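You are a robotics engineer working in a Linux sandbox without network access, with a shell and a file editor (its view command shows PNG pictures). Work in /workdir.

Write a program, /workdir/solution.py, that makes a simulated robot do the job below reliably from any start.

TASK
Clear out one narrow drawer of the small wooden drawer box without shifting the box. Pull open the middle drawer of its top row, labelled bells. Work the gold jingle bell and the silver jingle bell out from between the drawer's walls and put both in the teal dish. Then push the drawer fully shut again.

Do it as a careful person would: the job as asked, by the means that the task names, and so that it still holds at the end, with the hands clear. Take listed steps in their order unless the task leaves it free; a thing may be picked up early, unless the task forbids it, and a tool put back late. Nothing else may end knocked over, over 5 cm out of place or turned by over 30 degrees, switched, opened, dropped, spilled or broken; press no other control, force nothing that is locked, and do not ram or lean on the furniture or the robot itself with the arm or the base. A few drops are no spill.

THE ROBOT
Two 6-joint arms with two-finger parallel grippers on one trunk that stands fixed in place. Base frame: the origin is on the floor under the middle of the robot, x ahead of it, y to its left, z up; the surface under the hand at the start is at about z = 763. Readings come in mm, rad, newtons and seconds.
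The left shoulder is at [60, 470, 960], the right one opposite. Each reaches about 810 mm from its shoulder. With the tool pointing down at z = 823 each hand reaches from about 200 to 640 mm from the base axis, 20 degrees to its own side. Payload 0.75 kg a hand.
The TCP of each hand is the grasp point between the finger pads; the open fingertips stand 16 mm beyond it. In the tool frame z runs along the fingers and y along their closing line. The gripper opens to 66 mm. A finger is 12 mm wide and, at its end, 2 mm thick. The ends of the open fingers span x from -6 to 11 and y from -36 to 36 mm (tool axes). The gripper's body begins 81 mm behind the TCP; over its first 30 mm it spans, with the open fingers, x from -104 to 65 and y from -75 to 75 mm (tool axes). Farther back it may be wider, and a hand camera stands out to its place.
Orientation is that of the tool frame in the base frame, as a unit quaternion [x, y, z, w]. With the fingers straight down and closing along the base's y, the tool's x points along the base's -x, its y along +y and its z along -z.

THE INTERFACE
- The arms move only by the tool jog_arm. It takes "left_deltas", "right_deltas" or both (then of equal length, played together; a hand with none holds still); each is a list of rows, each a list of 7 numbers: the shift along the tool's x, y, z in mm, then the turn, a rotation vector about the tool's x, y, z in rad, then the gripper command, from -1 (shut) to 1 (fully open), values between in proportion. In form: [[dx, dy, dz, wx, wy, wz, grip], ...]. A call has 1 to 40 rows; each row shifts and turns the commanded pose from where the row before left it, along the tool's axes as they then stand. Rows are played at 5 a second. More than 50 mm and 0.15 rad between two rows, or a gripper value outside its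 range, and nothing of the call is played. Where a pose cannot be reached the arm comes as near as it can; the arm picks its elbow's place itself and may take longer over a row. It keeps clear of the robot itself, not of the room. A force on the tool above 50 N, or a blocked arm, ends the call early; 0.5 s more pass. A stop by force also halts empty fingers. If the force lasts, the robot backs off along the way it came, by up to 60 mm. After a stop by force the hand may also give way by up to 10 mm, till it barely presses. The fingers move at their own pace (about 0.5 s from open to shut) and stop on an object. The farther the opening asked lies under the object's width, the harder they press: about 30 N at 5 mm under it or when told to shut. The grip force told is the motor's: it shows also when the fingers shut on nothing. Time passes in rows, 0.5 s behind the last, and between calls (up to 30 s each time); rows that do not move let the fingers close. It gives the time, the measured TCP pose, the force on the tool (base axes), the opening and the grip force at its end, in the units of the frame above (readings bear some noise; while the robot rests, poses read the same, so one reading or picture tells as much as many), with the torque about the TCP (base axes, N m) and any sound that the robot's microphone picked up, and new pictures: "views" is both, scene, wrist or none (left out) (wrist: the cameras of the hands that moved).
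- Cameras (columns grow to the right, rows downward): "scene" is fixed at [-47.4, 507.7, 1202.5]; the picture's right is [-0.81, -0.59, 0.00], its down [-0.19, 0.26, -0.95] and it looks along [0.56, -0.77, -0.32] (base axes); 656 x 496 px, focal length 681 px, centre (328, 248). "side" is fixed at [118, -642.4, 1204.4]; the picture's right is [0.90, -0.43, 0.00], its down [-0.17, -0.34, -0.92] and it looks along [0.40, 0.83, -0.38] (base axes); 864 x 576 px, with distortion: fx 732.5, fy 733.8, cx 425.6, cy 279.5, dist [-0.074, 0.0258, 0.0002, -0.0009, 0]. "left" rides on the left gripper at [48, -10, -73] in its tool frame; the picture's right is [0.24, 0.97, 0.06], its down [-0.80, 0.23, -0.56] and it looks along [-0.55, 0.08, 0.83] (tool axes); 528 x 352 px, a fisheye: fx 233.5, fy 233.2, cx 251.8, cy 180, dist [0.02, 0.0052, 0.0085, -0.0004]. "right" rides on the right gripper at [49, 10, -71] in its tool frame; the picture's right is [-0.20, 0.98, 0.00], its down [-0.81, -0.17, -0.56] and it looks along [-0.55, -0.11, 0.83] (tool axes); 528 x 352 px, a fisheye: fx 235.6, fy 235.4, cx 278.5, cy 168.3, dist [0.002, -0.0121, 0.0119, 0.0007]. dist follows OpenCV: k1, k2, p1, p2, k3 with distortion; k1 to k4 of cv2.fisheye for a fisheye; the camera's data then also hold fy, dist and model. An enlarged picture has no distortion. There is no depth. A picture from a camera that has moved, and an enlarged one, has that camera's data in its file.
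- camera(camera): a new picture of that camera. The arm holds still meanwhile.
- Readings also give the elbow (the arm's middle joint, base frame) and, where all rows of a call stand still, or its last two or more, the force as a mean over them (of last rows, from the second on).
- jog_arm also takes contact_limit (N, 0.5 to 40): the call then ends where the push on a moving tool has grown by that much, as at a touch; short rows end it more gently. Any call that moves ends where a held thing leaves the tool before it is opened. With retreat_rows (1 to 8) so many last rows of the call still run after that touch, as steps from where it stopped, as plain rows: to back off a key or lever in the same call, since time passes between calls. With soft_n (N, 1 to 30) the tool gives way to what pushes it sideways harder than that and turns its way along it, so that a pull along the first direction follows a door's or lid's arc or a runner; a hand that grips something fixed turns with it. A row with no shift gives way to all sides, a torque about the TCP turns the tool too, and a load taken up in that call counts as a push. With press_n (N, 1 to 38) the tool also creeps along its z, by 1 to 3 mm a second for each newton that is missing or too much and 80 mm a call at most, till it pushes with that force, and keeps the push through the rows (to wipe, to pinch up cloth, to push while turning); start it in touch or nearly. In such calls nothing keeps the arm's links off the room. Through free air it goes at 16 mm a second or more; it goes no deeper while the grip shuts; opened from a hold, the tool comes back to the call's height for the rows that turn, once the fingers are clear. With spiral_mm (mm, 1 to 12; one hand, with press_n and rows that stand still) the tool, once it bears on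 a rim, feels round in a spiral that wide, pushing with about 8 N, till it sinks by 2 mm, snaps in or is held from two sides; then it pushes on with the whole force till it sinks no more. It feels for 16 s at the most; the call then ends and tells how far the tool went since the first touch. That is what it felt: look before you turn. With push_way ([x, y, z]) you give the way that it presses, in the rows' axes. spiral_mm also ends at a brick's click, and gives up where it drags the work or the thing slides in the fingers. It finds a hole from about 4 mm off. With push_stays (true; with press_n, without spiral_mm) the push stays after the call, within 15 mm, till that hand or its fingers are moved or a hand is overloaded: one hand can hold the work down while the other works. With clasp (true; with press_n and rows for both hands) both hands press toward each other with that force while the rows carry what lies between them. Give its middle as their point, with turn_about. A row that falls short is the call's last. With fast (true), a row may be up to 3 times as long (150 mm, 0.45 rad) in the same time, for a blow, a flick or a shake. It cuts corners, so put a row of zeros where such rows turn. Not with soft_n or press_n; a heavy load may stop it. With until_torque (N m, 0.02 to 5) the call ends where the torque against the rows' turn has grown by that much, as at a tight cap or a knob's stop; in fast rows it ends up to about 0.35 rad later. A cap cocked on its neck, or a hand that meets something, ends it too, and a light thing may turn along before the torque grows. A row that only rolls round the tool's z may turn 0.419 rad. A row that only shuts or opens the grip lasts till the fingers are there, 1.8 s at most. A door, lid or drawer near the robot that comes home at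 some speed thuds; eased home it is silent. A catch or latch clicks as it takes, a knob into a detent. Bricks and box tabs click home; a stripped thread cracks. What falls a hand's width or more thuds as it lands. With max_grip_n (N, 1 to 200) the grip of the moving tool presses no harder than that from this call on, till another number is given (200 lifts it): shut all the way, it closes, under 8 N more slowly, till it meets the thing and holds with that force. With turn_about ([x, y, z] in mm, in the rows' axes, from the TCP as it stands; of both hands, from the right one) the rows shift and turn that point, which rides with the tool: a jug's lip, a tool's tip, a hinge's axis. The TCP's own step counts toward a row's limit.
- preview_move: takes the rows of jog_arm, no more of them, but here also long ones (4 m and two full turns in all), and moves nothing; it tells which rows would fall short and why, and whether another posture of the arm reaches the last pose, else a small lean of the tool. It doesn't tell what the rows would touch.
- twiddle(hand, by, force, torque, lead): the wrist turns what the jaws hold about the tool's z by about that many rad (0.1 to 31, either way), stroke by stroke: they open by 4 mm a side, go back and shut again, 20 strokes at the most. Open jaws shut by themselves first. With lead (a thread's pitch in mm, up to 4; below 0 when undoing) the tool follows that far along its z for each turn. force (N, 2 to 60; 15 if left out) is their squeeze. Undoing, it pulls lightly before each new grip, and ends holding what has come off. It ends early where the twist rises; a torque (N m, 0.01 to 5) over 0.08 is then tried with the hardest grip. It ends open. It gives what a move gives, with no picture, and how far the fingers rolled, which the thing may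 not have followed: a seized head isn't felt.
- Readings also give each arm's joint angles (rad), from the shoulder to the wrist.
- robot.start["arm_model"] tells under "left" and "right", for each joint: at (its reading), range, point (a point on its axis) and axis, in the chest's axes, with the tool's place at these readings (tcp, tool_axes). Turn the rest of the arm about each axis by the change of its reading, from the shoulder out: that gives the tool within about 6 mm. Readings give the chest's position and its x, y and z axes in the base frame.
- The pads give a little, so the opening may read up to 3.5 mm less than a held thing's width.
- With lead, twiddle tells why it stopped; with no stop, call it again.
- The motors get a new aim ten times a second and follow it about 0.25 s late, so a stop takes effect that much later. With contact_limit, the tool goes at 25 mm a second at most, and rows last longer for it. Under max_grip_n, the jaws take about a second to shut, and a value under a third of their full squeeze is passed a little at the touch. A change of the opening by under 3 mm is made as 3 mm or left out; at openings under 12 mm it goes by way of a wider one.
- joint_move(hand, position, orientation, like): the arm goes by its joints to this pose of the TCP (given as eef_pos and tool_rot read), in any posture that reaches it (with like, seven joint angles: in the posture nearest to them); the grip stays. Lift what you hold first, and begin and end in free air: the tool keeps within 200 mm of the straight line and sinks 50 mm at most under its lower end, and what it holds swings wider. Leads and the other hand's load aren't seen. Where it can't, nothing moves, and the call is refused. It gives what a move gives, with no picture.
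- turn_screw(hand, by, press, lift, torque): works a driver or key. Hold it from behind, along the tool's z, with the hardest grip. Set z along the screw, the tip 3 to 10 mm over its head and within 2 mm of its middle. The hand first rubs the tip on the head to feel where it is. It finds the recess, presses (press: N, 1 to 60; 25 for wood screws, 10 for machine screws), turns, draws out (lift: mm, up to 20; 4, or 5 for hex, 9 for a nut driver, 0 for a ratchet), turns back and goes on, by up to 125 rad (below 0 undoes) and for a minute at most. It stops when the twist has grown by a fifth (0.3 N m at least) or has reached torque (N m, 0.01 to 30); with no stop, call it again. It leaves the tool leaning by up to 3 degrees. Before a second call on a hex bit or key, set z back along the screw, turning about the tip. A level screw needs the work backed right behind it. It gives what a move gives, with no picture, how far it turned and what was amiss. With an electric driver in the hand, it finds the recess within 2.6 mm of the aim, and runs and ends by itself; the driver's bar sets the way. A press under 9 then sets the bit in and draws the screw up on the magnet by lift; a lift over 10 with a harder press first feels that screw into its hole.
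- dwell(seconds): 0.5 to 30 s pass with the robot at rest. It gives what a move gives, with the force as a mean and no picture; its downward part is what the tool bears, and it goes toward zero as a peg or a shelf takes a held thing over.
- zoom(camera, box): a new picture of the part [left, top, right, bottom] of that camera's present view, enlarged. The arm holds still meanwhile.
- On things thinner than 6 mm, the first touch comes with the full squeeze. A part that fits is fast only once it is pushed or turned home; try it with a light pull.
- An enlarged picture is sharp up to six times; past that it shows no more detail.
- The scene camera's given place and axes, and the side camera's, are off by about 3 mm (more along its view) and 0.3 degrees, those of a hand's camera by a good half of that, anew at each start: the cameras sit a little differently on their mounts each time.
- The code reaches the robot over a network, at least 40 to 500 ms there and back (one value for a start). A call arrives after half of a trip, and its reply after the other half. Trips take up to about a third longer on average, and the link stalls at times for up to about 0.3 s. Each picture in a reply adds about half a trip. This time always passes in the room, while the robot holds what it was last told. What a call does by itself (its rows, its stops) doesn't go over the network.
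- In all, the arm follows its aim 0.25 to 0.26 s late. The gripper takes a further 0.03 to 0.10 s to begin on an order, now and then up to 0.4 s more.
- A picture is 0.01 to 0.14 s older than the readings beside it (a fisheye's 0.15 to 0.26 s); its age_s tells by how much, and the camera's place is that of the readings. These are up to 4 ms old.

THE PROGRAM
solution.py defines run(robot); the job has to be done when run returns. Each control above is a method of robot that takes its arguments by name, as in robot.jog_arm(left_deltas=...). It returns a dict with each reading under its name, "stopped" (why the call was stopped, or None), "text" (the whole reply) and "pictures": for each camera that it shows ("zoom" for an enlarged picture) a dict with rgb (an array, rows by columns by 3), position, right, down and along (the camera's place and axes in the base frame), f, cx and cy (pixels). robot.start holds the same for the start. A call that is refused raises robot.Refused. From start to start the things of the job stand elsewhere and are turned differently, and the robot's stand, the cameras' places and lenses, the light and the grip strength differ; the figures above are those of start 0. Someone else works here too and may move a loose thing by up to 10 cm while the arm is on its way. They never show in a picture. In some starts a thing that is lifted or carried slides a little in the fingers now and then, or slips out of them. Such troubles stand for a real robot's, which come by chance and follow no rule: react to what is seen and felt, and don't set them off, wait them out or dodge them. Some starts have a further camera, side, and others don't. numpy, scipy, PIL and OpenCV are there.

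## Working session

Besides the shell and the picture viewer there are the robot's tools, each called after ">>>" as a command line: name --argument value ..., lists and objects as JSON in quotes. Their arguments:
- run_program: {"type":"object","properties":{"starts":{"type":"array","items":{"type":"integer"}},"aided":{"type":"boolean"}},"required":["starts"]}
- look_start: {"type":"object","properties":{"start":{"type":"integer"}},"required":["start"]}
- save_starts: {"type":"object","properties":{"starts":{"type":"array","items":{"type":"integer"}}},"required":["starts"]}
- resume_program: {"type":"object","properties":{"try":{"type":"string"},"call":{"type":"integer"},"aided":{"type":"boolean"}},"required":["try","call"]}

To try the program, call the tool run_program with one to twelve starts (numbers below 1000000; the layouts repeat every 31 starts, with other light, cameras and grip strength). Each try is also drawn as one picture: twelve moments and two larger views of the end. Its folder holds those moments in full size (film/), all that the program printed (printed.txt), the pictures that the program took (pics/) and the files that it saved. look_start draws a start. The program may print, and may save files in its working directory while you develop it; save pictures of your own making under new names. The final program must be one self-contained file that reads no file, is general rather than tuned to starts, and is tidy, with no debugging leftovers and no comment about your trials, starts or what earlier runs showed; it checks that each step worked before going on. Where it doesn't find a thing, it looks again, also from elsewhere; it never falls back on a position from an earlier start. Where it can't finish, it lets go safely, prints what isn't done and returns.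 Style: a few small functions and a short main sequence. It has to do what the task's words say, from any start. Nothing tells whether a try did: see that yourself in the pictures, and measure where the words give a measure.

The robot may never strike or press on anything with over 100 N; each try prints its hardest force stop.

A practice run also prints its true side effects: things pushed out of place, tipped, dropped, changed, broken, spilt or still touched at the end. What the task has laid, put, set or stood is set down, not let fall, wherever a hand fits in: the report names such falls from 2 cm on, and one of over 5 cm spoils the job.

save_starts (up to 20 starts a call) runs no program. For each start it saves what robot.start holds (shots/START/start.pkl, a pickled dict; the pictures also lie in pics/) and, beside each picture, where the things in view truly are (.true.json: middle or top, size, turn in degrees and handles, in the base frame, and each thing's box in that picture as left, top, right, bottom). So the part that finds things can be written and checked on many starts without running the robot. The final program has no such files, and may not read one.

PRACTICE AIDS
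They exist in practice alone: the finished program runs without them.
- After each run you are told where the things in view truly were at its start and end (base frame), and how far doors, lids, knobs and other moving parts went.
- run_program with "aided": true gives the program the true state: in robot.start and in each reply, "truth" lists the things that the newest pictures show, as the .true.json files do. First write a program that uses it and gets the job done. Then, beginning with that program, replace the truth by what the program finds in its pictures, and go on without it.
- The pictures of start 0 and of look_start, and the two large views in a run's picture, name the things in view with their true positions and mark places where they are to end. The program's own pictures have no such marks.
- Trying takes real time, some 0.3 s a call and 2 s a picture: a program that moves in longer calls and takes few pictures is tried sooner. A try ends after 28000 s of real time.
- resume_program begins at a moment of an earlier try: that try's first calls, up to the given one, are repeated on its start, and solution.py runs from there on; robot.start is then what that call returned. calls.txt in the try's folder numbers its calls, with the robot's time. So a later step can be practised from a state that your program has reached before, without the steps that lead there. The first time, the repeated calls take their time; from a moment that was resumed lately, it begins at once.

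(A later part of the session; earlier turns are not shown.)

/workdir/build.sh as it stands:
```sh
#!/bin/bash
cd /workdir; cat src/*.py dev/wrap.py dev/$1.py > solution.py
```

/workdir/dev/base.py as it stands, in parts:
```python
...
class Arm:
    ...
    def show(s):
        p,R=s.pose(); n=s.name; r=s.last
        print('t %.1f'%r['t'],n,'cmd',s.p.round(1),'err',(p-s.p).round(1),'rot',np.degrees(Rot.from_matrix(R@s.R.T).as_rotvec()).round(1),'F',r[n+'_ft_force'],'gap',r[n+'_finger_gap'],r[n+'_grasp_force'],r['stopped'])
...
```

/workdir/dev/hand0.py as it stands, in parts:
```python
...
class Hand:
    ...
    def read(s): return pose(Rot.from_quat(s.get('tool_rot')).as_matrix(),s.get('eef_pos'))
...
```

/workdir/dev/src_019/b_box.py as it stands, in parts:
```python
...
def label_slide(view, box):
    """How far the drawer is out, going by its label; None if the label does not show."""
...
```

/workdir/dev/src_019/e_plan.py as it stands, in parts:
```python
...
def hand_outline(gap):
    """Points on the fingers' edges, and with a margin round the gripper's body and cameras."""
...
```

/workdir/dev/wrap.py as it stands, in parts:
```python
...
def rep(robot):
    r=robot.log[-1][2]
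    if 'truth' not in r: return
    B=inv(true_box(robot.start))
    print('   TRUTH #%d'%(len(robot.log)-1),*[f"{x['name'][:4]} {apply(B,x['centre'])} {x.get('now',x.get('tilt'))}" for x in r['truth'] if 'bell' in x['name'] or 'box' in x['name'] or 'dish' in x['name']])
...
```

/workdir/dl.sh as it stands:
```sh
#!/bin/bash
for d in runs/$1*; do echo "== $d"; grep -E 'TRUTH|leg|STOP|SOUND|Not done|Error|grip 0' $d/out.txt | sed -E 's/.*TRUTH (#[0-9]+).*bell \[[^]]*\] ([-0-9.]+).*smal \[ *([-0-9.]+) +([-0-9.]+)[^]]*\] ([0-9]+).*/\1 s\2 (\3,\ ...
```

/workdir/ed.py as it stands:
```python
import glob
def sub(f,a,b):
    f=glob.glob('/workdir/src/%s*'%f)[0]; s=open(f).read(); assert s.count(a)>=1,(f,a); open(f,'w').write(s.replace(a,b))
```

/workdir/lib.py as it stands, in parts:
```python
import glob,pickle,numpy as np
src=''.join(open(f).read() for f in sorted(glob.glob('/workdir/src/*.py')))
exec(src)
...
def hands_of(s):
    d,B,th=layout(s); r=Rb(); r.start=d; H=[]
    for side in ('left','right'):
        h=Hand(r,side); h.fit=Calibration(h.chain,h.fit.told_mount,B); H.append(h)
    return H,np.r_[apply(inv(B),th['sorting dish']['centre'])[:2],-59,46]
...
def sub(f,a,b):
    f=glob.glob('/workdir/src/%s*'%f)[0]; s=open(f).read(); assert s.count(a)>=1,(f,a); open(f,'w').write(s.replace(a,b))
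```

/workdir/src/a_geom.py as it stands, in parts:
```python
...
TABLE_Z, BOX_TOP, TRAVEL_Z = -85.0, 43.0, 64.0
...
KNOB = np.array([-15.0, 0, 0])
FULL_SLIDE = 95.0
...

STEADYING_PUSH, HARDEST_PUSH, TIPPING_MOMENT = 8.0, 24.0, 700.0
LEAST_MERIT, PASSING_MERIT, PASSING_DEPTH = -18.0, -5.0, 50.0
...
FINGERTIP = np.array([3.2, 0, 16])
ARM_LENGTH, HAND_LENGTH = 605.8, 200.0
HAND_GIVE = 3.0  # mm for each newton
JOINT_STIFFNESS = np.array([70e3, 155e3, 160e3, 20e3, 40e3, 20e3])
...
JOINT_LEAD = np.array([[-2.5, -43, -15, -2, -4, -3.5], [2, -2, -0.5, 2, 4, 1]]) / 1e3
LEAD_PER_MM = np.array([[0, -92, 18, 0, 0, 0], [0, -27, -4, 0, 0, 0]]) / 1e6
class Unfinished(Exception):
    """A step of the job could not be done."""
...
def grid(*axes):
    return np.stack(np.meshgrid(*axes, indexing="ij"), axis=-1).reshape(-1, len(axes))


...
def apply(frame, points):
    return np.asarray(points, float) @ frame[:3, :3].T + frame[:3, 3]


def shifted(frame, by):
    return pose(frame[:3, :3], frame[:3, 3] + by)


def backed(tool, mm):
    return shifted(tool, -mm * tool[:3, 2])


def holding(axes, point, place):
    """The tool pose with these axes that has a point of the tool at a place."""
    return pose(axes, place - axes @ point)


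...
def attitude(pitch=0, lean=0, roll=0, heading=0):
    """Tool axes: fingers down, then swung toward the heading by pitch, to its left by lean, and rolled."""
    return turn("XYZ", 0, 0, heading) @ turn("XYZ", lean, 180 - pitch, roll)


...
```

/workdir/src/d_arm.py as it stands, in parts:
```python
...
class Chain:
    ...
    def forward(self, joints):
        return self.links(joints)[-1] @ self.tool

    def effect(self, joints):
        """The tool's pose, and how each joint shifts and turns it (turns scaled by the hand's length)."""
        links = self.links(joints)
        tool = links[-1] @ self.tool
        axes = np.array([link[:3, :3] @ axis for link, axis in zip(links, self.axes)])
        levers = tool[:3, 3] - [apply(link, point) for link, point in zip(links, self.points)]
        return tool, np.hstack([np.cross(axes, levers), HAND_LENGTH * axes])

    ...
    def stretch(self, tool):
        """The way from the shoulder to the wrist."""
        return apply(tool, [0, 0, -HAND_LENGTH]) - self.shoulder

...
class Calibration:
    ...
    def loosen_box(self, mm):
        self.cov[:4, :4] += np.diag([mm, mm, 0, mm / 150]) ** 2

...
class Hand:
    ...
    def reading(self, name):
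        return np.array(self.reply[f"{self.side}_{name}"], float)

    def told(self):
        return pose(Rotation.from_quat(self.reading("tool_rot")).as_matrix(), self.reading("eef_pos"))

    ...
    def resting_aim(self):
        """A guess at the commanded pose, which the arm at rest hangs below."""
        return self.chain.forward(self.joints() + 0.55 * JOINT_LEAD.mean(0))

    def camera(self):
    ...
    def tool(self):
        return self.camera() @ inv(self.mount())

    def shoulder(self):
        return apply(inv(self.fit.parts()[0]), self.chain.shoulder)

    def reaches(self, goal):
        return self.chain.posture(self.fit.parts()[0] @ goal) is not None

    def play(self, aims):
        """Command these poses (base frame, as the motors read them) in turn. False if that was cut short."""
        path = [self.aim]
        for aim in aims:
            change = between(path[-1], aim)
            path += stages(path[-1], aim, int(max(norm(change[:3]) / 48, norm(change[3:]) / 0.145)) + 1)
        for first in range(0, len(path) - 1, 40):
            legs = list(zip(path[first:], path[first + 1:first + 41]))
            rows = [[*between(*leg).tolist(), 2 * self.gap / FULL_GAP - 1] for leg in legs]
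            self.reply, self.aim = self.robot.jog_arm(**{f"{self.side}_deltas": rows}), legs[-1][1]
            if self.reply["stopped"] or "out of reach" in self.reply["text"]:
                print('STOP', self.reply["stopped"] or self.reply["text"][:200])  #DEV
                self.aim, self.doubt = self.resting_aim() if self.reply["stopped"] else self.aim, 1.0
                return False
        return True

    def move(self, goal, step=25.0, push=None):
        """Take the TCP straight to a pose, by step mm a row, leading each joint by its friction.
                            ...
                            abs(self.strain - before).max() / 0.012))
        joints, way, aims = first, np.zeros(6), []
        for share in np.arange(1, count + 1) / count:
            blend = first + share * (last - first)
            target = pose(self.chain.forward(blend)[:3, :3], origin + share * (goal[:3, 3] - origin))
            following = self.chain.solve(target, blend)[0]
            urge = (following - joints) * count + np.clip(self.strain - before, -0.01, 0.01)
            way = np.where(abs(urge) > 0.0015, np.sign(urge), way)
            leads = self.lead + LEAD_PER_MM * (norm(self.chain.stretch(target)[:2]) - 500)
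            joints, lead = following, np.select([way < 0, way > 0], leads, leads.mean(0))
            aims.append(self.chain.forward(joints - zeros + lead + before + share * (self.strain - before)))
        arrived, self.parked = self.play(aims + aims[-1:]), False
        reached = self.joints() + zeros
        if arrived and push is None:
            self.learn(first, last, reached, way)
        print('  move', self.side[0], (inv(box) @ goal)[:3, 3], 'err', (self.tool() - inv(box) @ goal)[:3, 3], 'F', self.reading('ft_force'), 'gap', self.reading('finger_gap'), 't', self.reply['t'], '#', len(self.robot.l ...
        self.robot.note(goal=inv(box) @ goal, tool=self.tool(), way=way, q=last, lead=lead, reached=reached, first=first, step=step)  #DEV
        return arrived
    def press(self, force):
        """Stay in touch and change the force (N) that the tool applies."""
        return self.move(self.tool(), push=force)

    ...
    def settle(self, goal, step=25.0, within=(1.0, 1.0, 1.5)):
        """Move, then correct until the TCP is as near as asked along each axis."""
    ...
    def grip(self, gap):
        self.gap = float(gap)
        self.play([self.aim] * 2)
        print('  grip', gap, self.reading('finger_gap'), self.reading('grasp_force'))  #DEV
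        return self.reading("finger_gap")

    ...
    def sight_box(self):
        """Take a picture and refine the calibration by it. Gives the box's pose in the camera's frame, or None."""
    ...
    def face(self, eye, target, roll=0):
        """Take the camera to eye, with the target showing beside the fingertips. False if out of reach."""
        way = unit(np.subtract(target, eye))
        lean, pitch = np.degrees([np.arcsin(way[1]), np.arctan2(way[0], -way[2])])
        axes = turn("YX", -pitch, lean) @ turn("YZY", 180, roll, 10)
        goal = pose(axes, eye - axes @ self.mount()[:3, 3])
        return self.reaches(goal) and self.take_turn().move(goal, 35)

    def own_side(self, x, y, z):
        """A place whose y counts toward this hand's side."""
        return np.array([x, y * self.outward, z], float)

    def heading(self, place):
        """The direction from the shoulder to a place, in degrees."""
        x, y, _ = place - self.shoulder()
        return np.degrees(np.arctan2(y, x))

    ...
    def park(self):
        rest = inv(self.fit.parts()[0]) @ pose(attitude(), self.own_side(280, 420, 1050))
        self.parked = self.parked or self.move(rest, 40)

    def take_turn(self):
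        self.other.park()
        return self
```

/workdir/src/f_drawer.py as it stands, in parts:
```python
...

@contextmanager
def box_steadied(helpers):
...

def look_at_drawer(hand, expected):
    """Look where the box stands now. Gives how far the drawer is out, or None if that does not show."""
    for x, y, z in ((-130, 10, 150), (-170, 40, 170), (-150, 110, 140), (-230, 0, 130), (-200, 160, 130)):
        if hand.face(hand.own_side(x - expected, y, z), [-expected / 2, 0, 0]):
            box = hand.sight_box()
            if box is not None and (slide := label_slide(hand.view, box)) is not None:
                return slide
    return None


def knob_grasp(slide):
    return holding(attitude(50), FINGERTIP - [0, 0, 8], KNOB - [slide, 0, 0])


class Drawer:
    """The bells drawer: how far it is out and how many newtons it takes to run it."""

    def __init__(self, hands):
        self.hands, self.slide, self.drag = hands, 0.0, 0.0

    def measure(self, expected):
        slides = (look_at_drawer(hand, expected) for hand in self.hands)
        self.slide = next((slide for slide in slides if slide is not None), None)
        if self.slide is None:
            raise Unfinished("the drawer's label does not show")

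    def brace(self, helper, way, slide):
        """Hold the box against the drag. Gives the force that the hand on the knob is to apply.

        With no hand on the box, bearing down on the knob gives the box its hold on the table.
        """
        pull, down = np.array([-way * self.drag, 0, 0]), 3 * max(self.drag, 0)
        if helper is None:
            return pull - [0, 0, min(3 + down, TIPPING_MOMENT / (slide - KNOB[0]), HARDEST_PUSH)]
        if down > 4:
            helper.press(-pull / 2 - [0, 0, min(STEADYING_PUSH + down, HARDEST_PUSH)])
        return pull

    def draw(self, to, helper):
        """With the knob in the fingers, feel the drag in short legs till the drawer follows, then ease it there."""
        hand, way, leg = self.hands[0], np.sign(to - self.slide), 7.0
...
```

```bash
cd /workdir && cat > /tmp/e3.py <<'EOF'
import sys,re; sys.path.insert(0,'/workdir')
from ed import sub
s=open('/workdir/src/f_drawer.py').read()
head=s[:s.index('@contextmanager')]
new='''def look_at_drawer(hand, expected):
    """Look where the box stands now. Gives how far the drawer is out, or None if that does not show."""
    for x, y, z in ((-130, 10, 150), (-170, 40, 170), (-150, 110, 140), (-230, 0, 130), (-200, 160, 130)):
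        if hand.face(hand.own_side(x - expected, y, z), [-expected / 2, 0, 0]):
            box = hand.sight_box()
            if box is not None and (slide := label_slide(hand.view, box)) is not None:
                return slide
    return None


@contextmanager
def box_steadied(helpers):
    """Meanwhile a helping hand, if one reaches, presses on the box's top. Gives that hand and its pose, or None."""
    spots = (90, 60, 30), (90, 60, 40), (70, 80, 40), (45, 100, 40), (45, 100, 50)
    for hand, (x, y, tilt) in itertools.product(helpers, spots):
        spot = hand.own_side(x, y, BOX_TOP + 3)
        touch = holding(attitude(tilt, heading=hand.heading(spot)), FINGERTIP, spot)
        if hand.reaches(shifted(touch, [10, 0, 30])):
            hand.gap = 0.0
            hand.take_turn().settle(backed(touch, 80), within=4)
            hand.move(shifted(touch, [0, 0, 12]), 12)
            hand.move(shifted(touch, [0, 0, 1]), 4)
            try:
                pressing = hand.press([0, 0, -STEADYING_PUSH]) and abs((hand.tool() - touch)[2, 3]) < 8
                yield (hand, hand.tool()) if pressing else None
            finally:
                hand.press([0, 0, 0])
                hand.move(shifted(hand.tool(), [0, 0, 20]), 5)
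                hand.move(backed(touch, 80))
                hand.park()
            return
    yield None


class Drawer:
    """The bells drawer: how far it is out and what force it takes to run it. The first hand works the knob."""

    def __init__(self, hands):
        self.hands, self.slide, self.drag = hands, 0.0, 0.0

    def measure(self, expected):
        slides = (look_at_drawer(hand, expected) for hand in self.hands)
        self.slide = next((slide for slide in slides if slide is not None), None)
        if self.slide is None:
            raise Unfinished("the drawer's label does not show")

    def haul(self, goal, step, force, steadying):
        """Move the knob with a force along x, while the steadying hand holds the box against that.

        With no hand on the box, bearing down on the knob gives the box its hold on the table.
        """
        down = min(3 * abs(force), TIPPING_MOMENT / -goal[0, 3], HARDEST_PUSH) if steadying is None else 0
        if steadying is not None and self.drag > 1.2:
            helper, touch = steadying
            if not helper.move(touch, push=[-0.85 * force, 0, -min(STEADYING_PUSH + 1.5 * abs(force), HARDEST_PUSH)]):
                return False
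        return self.hands[0].move(goal, step, [force, 0, -down])

    def draw(self, to, steadying):
        """Feel the drag in short legs till the drawer follows the knob, ease it to a slide and let the force off."""
        hand, way, leg = self.hands[0], np.sign(self.slide - to), 7.0
        end = shifted(hand.tool(), [self.slide - to, 0, 0])
        for _ in range(16):
            left = way * (end - hand.tool())[0, 3]
            goal = end if left < 14 else shifted(end, [-way * max(left - leg, 10), 0, 0])
            if not self.haul(goal, 0.7 if goal is end else 1 + leg / 15, way * self.drag, steadying):
                return
            if goal is end:
                break
            lag = way * (goal - hand.tool())[0, 3]
            crept = 0 if steadying is None else way * (steadying[0].tool() - steadying[1])[0, 3]
            print('  leg lag %.1f crept %.1f drag %.1f' % (lag, crept, self.drag)); rep(hand.robot)  #DEV
            if crept > 8:
                break
            self.drag = np.clip(self.drag + lag / HAND_GIVE, -1, HARDEST_PUSH)
            leg = 7.0 if lag > 2 else min(3 * leg, 45)
        rep(hand.robot)  #DEV
        for force in np.linspace(way * self.drag, 0, 2 + int(self.drag / 2.5))[1:]:
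            self.haul(hand.tool(), 1, force, steadying)

    def work_knob(self, to, steadying):
        """Take the knob, run the drawer to a slide and let go."""
        hand, grasp = self.hands[0], holding(attitude(50), FINGERTIP - [0, 0, 8], KNOB - [self.slide, 0, 0])
        hand.gap = 36.0
        hand.move(shifted(grasp, [-45, 0, 15]))
        hand.move(shifted(grasp, [-15, 0, 3]), 8)
        hand.fit.loosen_box(1)
        hand.sight_box()
        if hand.settle(grasp, 4, (1.5, 0.5, 1.5)) and 6 < hand.grip(0) < 19:
            rep(hand.robot)  #DEV
            self.draw(to, steadying)
        hand.grip(36)
        hand.move(shifted(hand.tool(), [-25, 0, 10]), 8)
        hand.move(shifted(hand.tool(), [0, 0, 90]))
        rep(hand.robot)  #DEV

    def run(self, to, within):
        """Pull or push till the drawer is seen to be within so many mm of a slide."""
        self.measure(FULL_SLIDE)
        for beyond in (1, 2, 3.5):
            if abs(self.slide - to) <= within:
                break
            rep(self.hands[0].robot)  #DEV
            with box_steadied(self.hands[1:]) as steadying:
                rep(self.hands[0].robot)  #DEV
                self.work_knob(to + np.sign(to - self.slide) * beyond, steadying)
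            rep(self.hands[0].robot)  #DEV
            for hand in self.hands:
                hand.fit.loosen_box(1.5)
            for hand in self.hands[1:]:
                look_at_drawer(hand, to)
            self.measure(to)

    def open(self):
        self.run(FULL_SLIDE - 2, 5)
        if self.slide < 80:
            raise Unfinished("the drawer does not open")

    def shut(self):
        self.run(0, 1)
        if self.slide > 2:
            raise Unfinished("the drawer is not fully shut")


'''
open('/workdir/src/f_drawer.py','w').write(head+new)
sub('a','= 8.0, 24.0, 700.0','= 7.0, 15.0, 380.0')
sub('d','''        """A guess at the commanded pose, which the arm at rest hangs below."""
        return self.chain.forward(self.joints() + 0.55 * JOINT_LEAD.mean(0))
''','''        """A guess at the commanded pose, from the arm's weight and the load that its shoulder shows."""
        joints, lead = self.joints(), 0.75 * self.leads(self.told()).mean(0)
        axis = self.chain.effect(joints)[1][1, 3:] / HAND_LENGTH
        lead[1] += np.cross(self.reading("ft_force"), self.chain.stretch(self.told())) @ axis / JOINT_STIFFNESS[1]
        return self.chain.forward(joints + lead)

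    def leads(self, tool):
        return self.lead + LEAD_PER_MM * (norm(self.chain.stretch(tool)[:2]) - 500)
''')
sub('d','''            leads = self.lead + LEAD_PER_MM * (norm(self.chain.stretch(target)[:2]) - 500)
''','''            leads = self.leads(target)
''')
sub('d','''            self.reply, self.aim = self.robot.jog_arm(**{f"{self.side}_deltas": rows}), legs[-1][1]
            if self.reply["stopped"] or "out of reach" in self.reply["text"]:
                print('STOP', self.reply["stopped"] or self.reply["text"][:200])  #DEV
                self.aim, self.doubt = self.resting_aim() if self.reply["stopped"] else self.aim, 1.0
                return False
''','''            self.reply = self.other.reply = self.robot.jog_arm(**{f"{self.side}_deltas": rows})
            self.aim = legs[-1][1]
            if self.reply["stopped"]:
                print('STOP', self.reply["stopped"][:90])  #DEV
                for hand in (self, self.other):
                    hand.aim, hand.doubt, hand.strain = hand.resting_aim(), 1.0, np.zeros(6)
                return False
            if "out of reach" in self.reply["text"]:
                print('STOP', [line for line in self.reply["text"].split('\\n') if "out of reach" in line])  #DEV
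                self.doubt = 1.0
                return False
''')
EOF
python /tmp/e3.py; cat > t38.py <<'EOF'
exec(open('lib.py').read())
from scipy.spatial import cKDTree
def dense():
    P=[hand_outline(15)[:192]]
    for lo,hi in (((-25,-77,-110),(25,77,-73)),((30,-28,-90),(66,28,-55)),((-104,-30,-175),(35,30,-100))):
        P.append(grid(*[np.linspace(a,b,int((b-a)/8)+2) for a,b in zip(lo,hi)]))
    return np.vstack(P)
P=dense(); W=cKDTree(apply(holding(attitude(50), FINGERTIP - [0, 0, 8], KNOB),P))
out=[]
for s in range(31):
    H,_=hands_of(s); H.sort(key=lambda h:norm(h.shoulder())); hand=H[1]
    for x,y,tilt in ((90, 60, 30), (90, 60, 40), (70, 80, 40), (45, 100, 40), (45, 100, 50)):
        spot = hand.own_side(x, y, BOX_TOP + 3)
        touch = holding(attitude(tilt, heading=hand.heading(spot)), FINGERTIP, spot)
        if hand.reaches(shifted(touch, [10, 0, 30])):
            out.append('%d:%d/%d c%.0f'%(s,y,tilt,W.query(apply(touch,P))[0].min())); break
    else: out.append('%d:none'%s)
print(*out,sep='; ')
EOF
python t38.py
```

```text
0:60/40 c18; 1:100/50 c25; 2:60/40 c19; 3:60/40 c17; 4:60/40 c21; 5:60/40 c20; 6:60/40 c21; 7:60/40 c22; 8:60/30 c22; 9:60/30 c22; 10:60/30 c22; 11:100/40 c20; 12:60/40 c16; 13:60/40 c17; 14:60/30 c23; 15:60/30 c21; 16:60/30 c24; 17:none; 18:80/40 c25; 19:80/40 c25; 20:60/30 c26; 21:80/40 c26; 22:60/30 c24; 23:80/40 c27; 24:60/40 c17; 25:60/40 c22; 26:80/40 c18; 27:60/30 c24; 28:60/30 c28; 29:100/40 c28; 30:60/40 c22
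```

```bash
cd /workdir && ./build.sh drw
```

```text
(no output)
```

>>> run_program --starts '[2031,12,17]' --aided true

```text
start 2031: the program ran to its end; ended at 205 s after 116 calls; force stops 0; side effects: none; picture: runs/021_start2031/film.png
truly, at the start (base frame, mm): bells drawer middle [551.0, -2.0, 835.0], slid to 0.0 (shut 0.0, open 95.0); sorting dish middle [361.0, -135.0, 764.0], turned -8.0 degrees; small drawer box middle [560.0, -2.0, 814.0], turned -93.0 degrees; buttons drawer middle [555.0, 91.0, 835.0], slid to 0.0 (shut 0.0, open 95.0); twine drawer middle [546.0, -95.0, 835.0], slid to 0.0 (shut 0.0, open 95.0); foam drawer middle [555.0, 91.0, 774.0], slid to 0.0 (shut 0.0, open 95.0); enamel dot backing film middle [516.0, 212.0, 751.0], turned -133.0 degrees; spare drawer middle [546.0, -95.0, 774.0], slid to 0.0 (shut 0.0, open 95.0); gems drawer middle [551.0, -2.0, 774.0], slid to 0.0 (shut 0.0, open 95.0); cream pulpboard tag middle [486.0, 353.0, 751.0], turned -123.0 degrees; blue pulpboard tag middle [557.0, 296.0, 751.0], turned -141.0 degrees; ink pad lid middle [642.0, -304.0, 763.0], turned -76.0 degrees; cocoa card middle [546.0, -455.0, 758.0], turned -91.0 degrees
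truly, at the end (base frame, mm): bells drawer middle [548.0, 0.0, 835.0], slid to 0.0 (shut 0.0, open 95.0); sorting dish middle [361.0, -135.0, 764.0], turned -8.0 degrees; small drawer box middle [557.0, -1.0, 814.0], turned -91.0 degrees; twine spool middle [524.0, -76.0, 836.0], turned -91.0 degrees; twine drawer middle [546.0, -94.0, 835.0], slid to 0.0 (shut 0.0, open 95.0); buttons drawer middle [550.0, 93.0, 835.0], slid to 0.0 (shut 0.0, open 95.0); gems drawer middle [548.0, 0.0, 774.0], slid to 0.0 (shut 0.0, open 95.0); spare drawer middle [546.0, -94.0, 774.0], slid to 0.0 (shut 0.0, open 95.0); foam drawer middle [550.0, 93.0, 774.0], slid to 0.0 (shut 0.0, open 95.0); small enamel dot middle [506.0, 184.0, 753.0], turned -133.0 degrees; small enamel dot middle [498.0, 192.0, 753.0], turned -133.0 degrees; small enamel dot middle [512.0, 190.0, 753.0], turned -133.0 degrees; small enamel dot middle [489.0, 200.0, 753.0], turned -133.0 degrees; small enamel dot middle [504.0, 198.0, 753.0], turned -133.0 degrees; small enamel dot middle [518.0, 197.0, 753.0], turned -133.0 degrees; small enamel dot middle [481.0, 207.0, 753.0], turned -133.0 degrees
truly, parts that move: bells drawer slides from 0 (shut) to 95 (open) mm: 0 at the start, 0 to 89.1 on the way, 0 at the end; buttons drawer slides from 0 (shut) to 95 (open) mm: 0 at the start, 0 to 0 on the way, 0 at the end; twine drawer slides from 0 (shut) to 95 (open) mm: 0 at the start, 0 to 0 on the way, 0 at the end; foam drawer slides from 0 (shut) to 95 (open) mm: 0 at the start, 0 to 0 on the way, 0 at the end; spare drawer slides from 0 (shut) to 95 (open) mm: 0 at the start, 0 to 0 on the way, 0 at the end; gems drawer slides from 0 (shut) to 95 (open) mm: 0 at the start, 0 to 0 on the way, 0 at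 the end; pull tab slides from 0 (shut) to 12 (open) mm: -0 at the start, -0 to -0 on the way, -0 at the end; press crank turns from 0 (shut) to 1080 (open) degrees: 0 at the start, 0 to 0 on the way, 0 at the end

start 12: the program ran to its end; ended at 269 s after 126 calls; force stops 0; side effects: none; picture: runs/021_start12/film.png
truly, at the start (base frame, mm): bells drawer middle [600.0, 11.0, 845.0], slid to 0.0 (shut 0.0, open 95.0); sorting dish middle [423.0, -187.0, 774.0], turned 140.0 degrees; small drawer box middle [610.0, 11.0, 825.0], turned -88.0 degrees; twine drawer middle [604.0, -82.0, 845.0], slid to 0.0 (shut 0.0, open 95.0); spare drawer middle [604.0, -82.0, 784.0], slid to 0.0 (shut 0.0, open 95.0); gems drawer middle [600.0, 11.0, 784.0], slid to 0.0 (shut 0.0, open 95.0); buttons drawer middle [597.0, 104.0, 845.0], slid to 0.0 (shut 0.0, open 95.0); enamel dot backing film middle [527.0, 230.0, 761.0], turned -102.0 degrees; foam drawer middle [597.0, 104.0, 784.0], slid to 0.0 (shut 0.0, open 95.0)
truly, at the end (base frame, mm): bells drawer middle [599.0, 10.0, 845.0], slid to 0.0 (shut 0.0, open 95.0); sorting dish middle [423.0, -187.0, 774.0], turned 140.0 degrees; small drawer box middle [608.0, 10.0, 825.0], turned -88.0 degrees; twine spool middle [579.0, -68.0, 847.0], turned -88.0 degrees; buttons drawer middle [595.0, 103.0, 845.0], slid to 0.0 (shut 0.0, open 95.0); twine drawer middle [602.0, -83.0, 845.0], slid to 0.0 (shut 0.0, open 95.0); gems drawer middle [599.0, 10.0, 784.0], slid to 0.0 (shut 0.0, open 95.0); foam drawer middle [595.0, 103.0, 784.0], slid to 0.0 (shut 0.0, open 95.0); spare drawer middle [602.0, -83.0, 784.0], slid to 0.0 (shut 0.0, open 95.0); small enamel dot middle [499.0,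 207.0, 763.0], turned -102.0 degrees; small enamel dot middle [501.0, 216.0, 763.0], turned -102.0 degrees; enamel dot backing film middle [527.0, 230.0, 761.0], turned -102.0 degrees; large enamel dot middle [533.0, 257.0, 763.0], turned -102.0 degrees; large enamel dot middle [521.0, 259.0, 763.0], turned -102.0 degrees; large enamel dot middle [544.0, 255.0, 763.0], turned -102.0 degrees; large enamel dot middle [510.0, 262.0, 763.0], turned -102.0 degrees
truly, parts that move: bells drawer slides from 0 (shut) to 95 (open) mm: 0 at the start, 0 to 93.4 on the way, 0 at the end; twine drawer slides from 0 (shut) to 95 (open) mm: 0 at the start, 0 to 0 on the way, 0 at the end; spare drawer slides from 0 (shut) to 95 (open) mm: 0 at the start, 0 to 0 on the way, 0 at the end; gems drawer slides from 0 (shut) to 95 (open) mm: 0 at the start, 0 to 0 on the way, 0 at the end; buttons drawer slides from 0 (shut) to 95 (open) mm: 0 at the start, 0 to 0 on the way, 0 at the end; foam drawer slides from 0 (shut) to 95 (open) mm: 0 at the start, 0 to 0 on the way, 0 at the end; stamp press lid turns from 0 (shut) to 186 (open) degrees: -1.2 at the start, -1.2 to -1.2 on the way, -1.2 at the end; press crank turns from 0 (shut) to 1080 (open) degrees: 0 at the start, 0 to 0 on the way, 0 at the end

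start 17: the program ran to its end; ended at 145 s after 80 calls; force stops 0; side effects: none; picture: runs/021_start17/film.png
truly, at the start (base frame, mm): bells drawer middle [550.0, 793.0, 844.0], slid to 0.0 (shut 0.0, open 95.0); sorting dish middle [407.0, 597.0, 772.0], turned 1.0 degrees; small drawer box middle [560.0, 795.0, 824.0], turned -84.0 degrees; front of the card base middle [420.0, -192.0, 760.0], turned to -0.0 degrees (shut 0.0, open 178.0); folded red card base middle [420.0, -192.0, 760.0], turned -84.0 degrees; blank pulpboard tag middle [599.0, -31.0, 760.0], turned -80.0 degrees; cocoa card middle [619.0, 346.0, 768.0], turned -82.0 degrees; twine drawer middle [560.0, 701.0, 844.0], slid to 0.0 (shut 0.0, open 95.0); kraft pulpboard tag middle [636.0, -97.0, 760.0], turned -98.0 degrees; tag with a heart outline middle [614.0, -170.0, 760.0], turned -82.0 degrees; spare drawer middle [560.0, 701.0, 783.0], slid to 0.0 (shut 0.0, open 95.0); ink pad lid middle [688.0, 510.0, 772.0], turned -67.0 degrees; clear stamp block middle [644.0, 201.0, 773.0], turned -83.0 degrees; glass craft mat middle [693.0, 343.0, 763.0], turned -84.0 degrees; tag with embossing powder middle [633.0, -247.0, 760.0], turned -95.0 degrees; ink pad middle [747.0, 396.0, 774.0], turned -80.0 degrees
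truly, at the end (base frame, mm): bells drawer middle [549.0, 793.0, 844.0], slid to 0.0 (shut 0.0, open 95.0); sorting dish middle [407.0, 597.0, 772.0], turned 1.0 degrees; small drawer box middle [559.0, 794.0, 824.0], turned -84.0 degrees; twine spool middle [535.0, 715.0, 848.0], turned -84.0 degrees; buttons drawer middle [539.0, 886.0, 844.0], slid to 0.0 (shut 0.0, open 95.0); twine drawer middle [560.0, 701.0, 844.0], slid to 0.0 (shut 0.0, open 95.0); gems drawer middle [549.0, 793.0, 783.0], slid to 0.0 (shut 0.0, open 95.0); foam drawer middle [539.0, 886.0, 783.0], slid to 0.0 (shut 0.0, open 95.0); spare drawer middle [560.0, 701.0, 783.0], slid to 0.0 (shut 0.0, open 95.0); small enamel dot middle [421.0, 982.0, 762.0], turned -33.0 degrees; large enamel dot middle [412.0, 988.0, 762.0], turned -33.0 degrees; enamel dot backing film middle [448.0, 991.0, 760.0], turned -33.0 degrees; large enamel dot middle [418.0, 997.0, 762.0], turned -33.0 degrees; large enamel dot middle [424.0, 1007.0, 762.0], turned -33.0 degrees; large enamel dot middle [431.0, 1017.0, 762.0], turned -33.0 degrees; blue pulpboard tag middle [531.0, 1092.0, 760.0], turned -104.0 degrees
truly, parts that move: bells drawer slides from 0 (shut) to 95 (open) mm: 0 at the start, 0 to 91.9 on the way, 0 at the end; front of the card base turns from 0 (shut) to 178 (open) degrees: -0 at the start, -0 to -0 on the way, -0 at the end; twine drawer slides from 0 (shut) to 95 (open) mm: 0 at the start, 0 to 0 on the way, 0 at the end; spare drawer slides from 0 (shut) to 95 (open) mm: 0 at the start, 0 to 0 on the way, 0 at the end; gems drawer slides from 0 (shut) to 95 (open) mm: 0 at the start, 0 to 0 on the way, 0 at the end; pull tab slides from 0 (shut) to 12 (open) mm: 0 at the start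, 0 to 0 on the way, 0 at the end; buttons drawer slides from 0 (shut) to 95 (open) mm: 0 at the start, 0 to 0 on the way, 0 at the end; foam drawer slides from 0 (shut) to 95 (open) mm: 0 at the start, 0 to 0 on the way, 0 at the end
```

```bash
cd /workdir && ./dl.sh 021
```

```text
== runs/021_start12
#29 s0.0 (68.1,-0.3,t0);#34 s0.0 (68.1,-0.3,t0); grip 0 14.8 33.1;#41 s0.1 (68.1,0.7,t0); leg lag 2.1 crept 0.5 drag 0.0;#42 s4.9 (68.1,0.7,t0); leg lag 0.9 crept 0.5 drag 0.7;#43 s10.9 (68.1,0.7,t0); leg lag 1.0 crept 0.5 drag 1.0;#44 s31.0 (68.1,-0.3,t0); leg lag -0.4 crept 0.8 drag 1.3;#46 s76.2 (68.1,-0.3,t0); leg lag 1.0 crept 0.8 drag 1.2;#47 s82.5 (68.1,-0.3,t0);#49 s93.3 (67.,-1.3,t0);#54 s93.3 (67.,-1.3,t0);#58 s93.3 (67.,-1.3,t0);#66 s93.3 (67.,-1.3,t0);#71 s93.3 (67.,-1.3,t0); grip 0 14.8 33.2;#79 s93.4 (67.,-1.3,t0); leg lag -0.9 crept -1.8 drag 1.5;#81 s85.5 (66.,-1.2,t0); leg lag -1.8 crept -2.7 drag 1.3;#83 s62.8 (66.,-1.2,t0); leg lag 0.6 crept -2.7 drag 0.7;#84 s18.4 (67.,-1.3,t0); leg lag -0.2 crept -2.7 drag 0.9;#85 s8.8 (67.,-1.3,t0);#86 s1.2 (67.,-1.3,t0);#90 s1.2 (67.,-1.3,t0);#94 s1.2 (66.,-1.2,t0);#100 s1.2 (66.,-1.2,t0);#105 s1.2 (66.,-1.2,t0); grip 0 14.8 32.8;#111 s1.4 (66.,-1.2,t0);#112 s-0.0 (66.,-1.2,t0);#116 s0.0 (66.,-1.2,t0);#120 s0.0 (66.,-1.2,t0);

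== runs/021_start17
#27 s0.0 (68.6,0.8,t0);#27 s0.0 (68.6,0.8,t0); grip 0 15.1 30.8;#32 s-0.0 (68.6,0.8,t0); leg lag 2.0 crept 0.0 drag 0.0;#33 s4.3 (67.6,0.9,t0); leg lag 1.2 crept 0.0 drag 0.7;#34 s23.8 (67.6,0.9,t0); leg lag -0.6 crept 0.0 drag 1.1;#35 s69.0 (67.6,0.9,t0); leg lag 0.3 crept 0.0 drag 0.9;#36 s82.3 (67.6,0.9,t0);#37 s91.9 (67.5,-0.1,t0);#41 s91.9 (67.5,-0.1,t0);#41 s91.9 (67.5,-0.1,t0);#45 s91.9 (67.5,-0.1,t0);#45 s91.9 (67.5,-0.1,t0); grip 0 14.9 31.0;#51 s91.9 (67.5,-0.1,t0); leg lag 1.5 crept 0.0 drag 1.0;#52 s86.8 (67.5,-0.1,t0); leg lag 2.0 crept 0.0 drag 1.5;#53 s67.9 (67.5,-0.1,t0); leg lag 1.4 crept 0.0 drag 2.2;#54 s62.4 (67.5,-0.1,t0); leg lag 2.0 crept 0.0 drag 2.6;#55 s43.5 (67.5,-0.1,t0); leg lag 3.2 crept 0.0 drag 3.3;#56 s13.8 (67.5,-0.1,t0);#57 s3.9 (67.5,-0.1,t0);#62 s3.9 (67.5,-0.1,t0);#62 s3.9 (67.5,-0.1,t0);#64 s3.9 (67.5,-0.1,t0);#64 s3.9 (67.5,-0.1,t0); grip 0 15.1 30.4;#72 s3.9 (67.5,-0.1,t0);#73 s0.5 (67.5,-0.1,t0);#78 s0.0 (67.5,-0.1,t0);#78 s0.0 (67.5,-0.1,t0);

== runs/021_start2031
#31 s0.0 (68.1,0.1,t0);#38 s0.0 (68.1,0.1,t0); grip 0 15.0 33.9;#43 s-0.0 (68.1,0.1,t0); leg lag 4.9 crept 2.1 drag 0.0;#44 s0.0 (66.2,-1.9,t0); leg lag 5.3 crept 2.2 drag 1.6;#46 s1.8 (66.2,-1.9,t0); leg lag 3.8 crept 2.5 drag 3.4;#48 s4.6 (66.2,-1.9,t0); leg lag -0.4 crept 4.0 drag 4.7;#50 s9.6 (63.1,-0.1,t0); leg lag -0.4 crept 4.0 drag 4.5;#52 s31.0 (63.1,-0.1,t0); leg lag 0.8 crept 4.0 drag 4.4;#54 s75.3 (63.1,-0.1,t0);#56 s88.9 (63.1,-0.1,t0);#63 s89.1 (63.1,-0.1,t0);#67 s89.1 (63.1,-0.1,t0);#75 s89.1 (63.1,-0.1,t0);#81 s89.1 (63.1,-0.1,t0); grip 0 15.0 33.1;#87 s89.1 (63.1,-0.1,t0); leg lag 1.9 crept -1.9 drag 4.7;#89 s82.3 (61.1,0.8,t0); leg lag 0.3 crept -1.8 drag 5.3;#91 s61.7 (61.1,0.8,t0); leg lag -0.3 crept -1.9 drag 5.4;#93 s16.7 (61.1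,0.8,t0); leg lag 2.0 crept -2.1 drag 5.3;#95 s9.7 (61.1,0.8,t0);#97 s-0.0 (61.1,0.8,t0);#106 s0.0 (65.,1.,t0);#110 s0.0 (65.,1.,t0);
```

```bash
cd /workdir && wc -l src/*.py && cat build.sh final.sh
```

```text
  144 src/a_geom.py
  117 src/b_box.py
   52 src/c_things.py
  300 src/d_arm.py
   92 src/e_plan.py
  150 src/f_drawer.py
  179 src/g_bells.py
   37 src/h_main.py
 1071 total
#!/bin/bash
cd /workdir; cat src/*.py dev/wrap.py dev/$1.py > solution.py
#!/bin/bash
cd /workdir; cat src/*.py | grep -v '#DEV$' > solution.py; python -c "import ast;ast.parse(open('solution.py').read())"; wc -l solution.py
```

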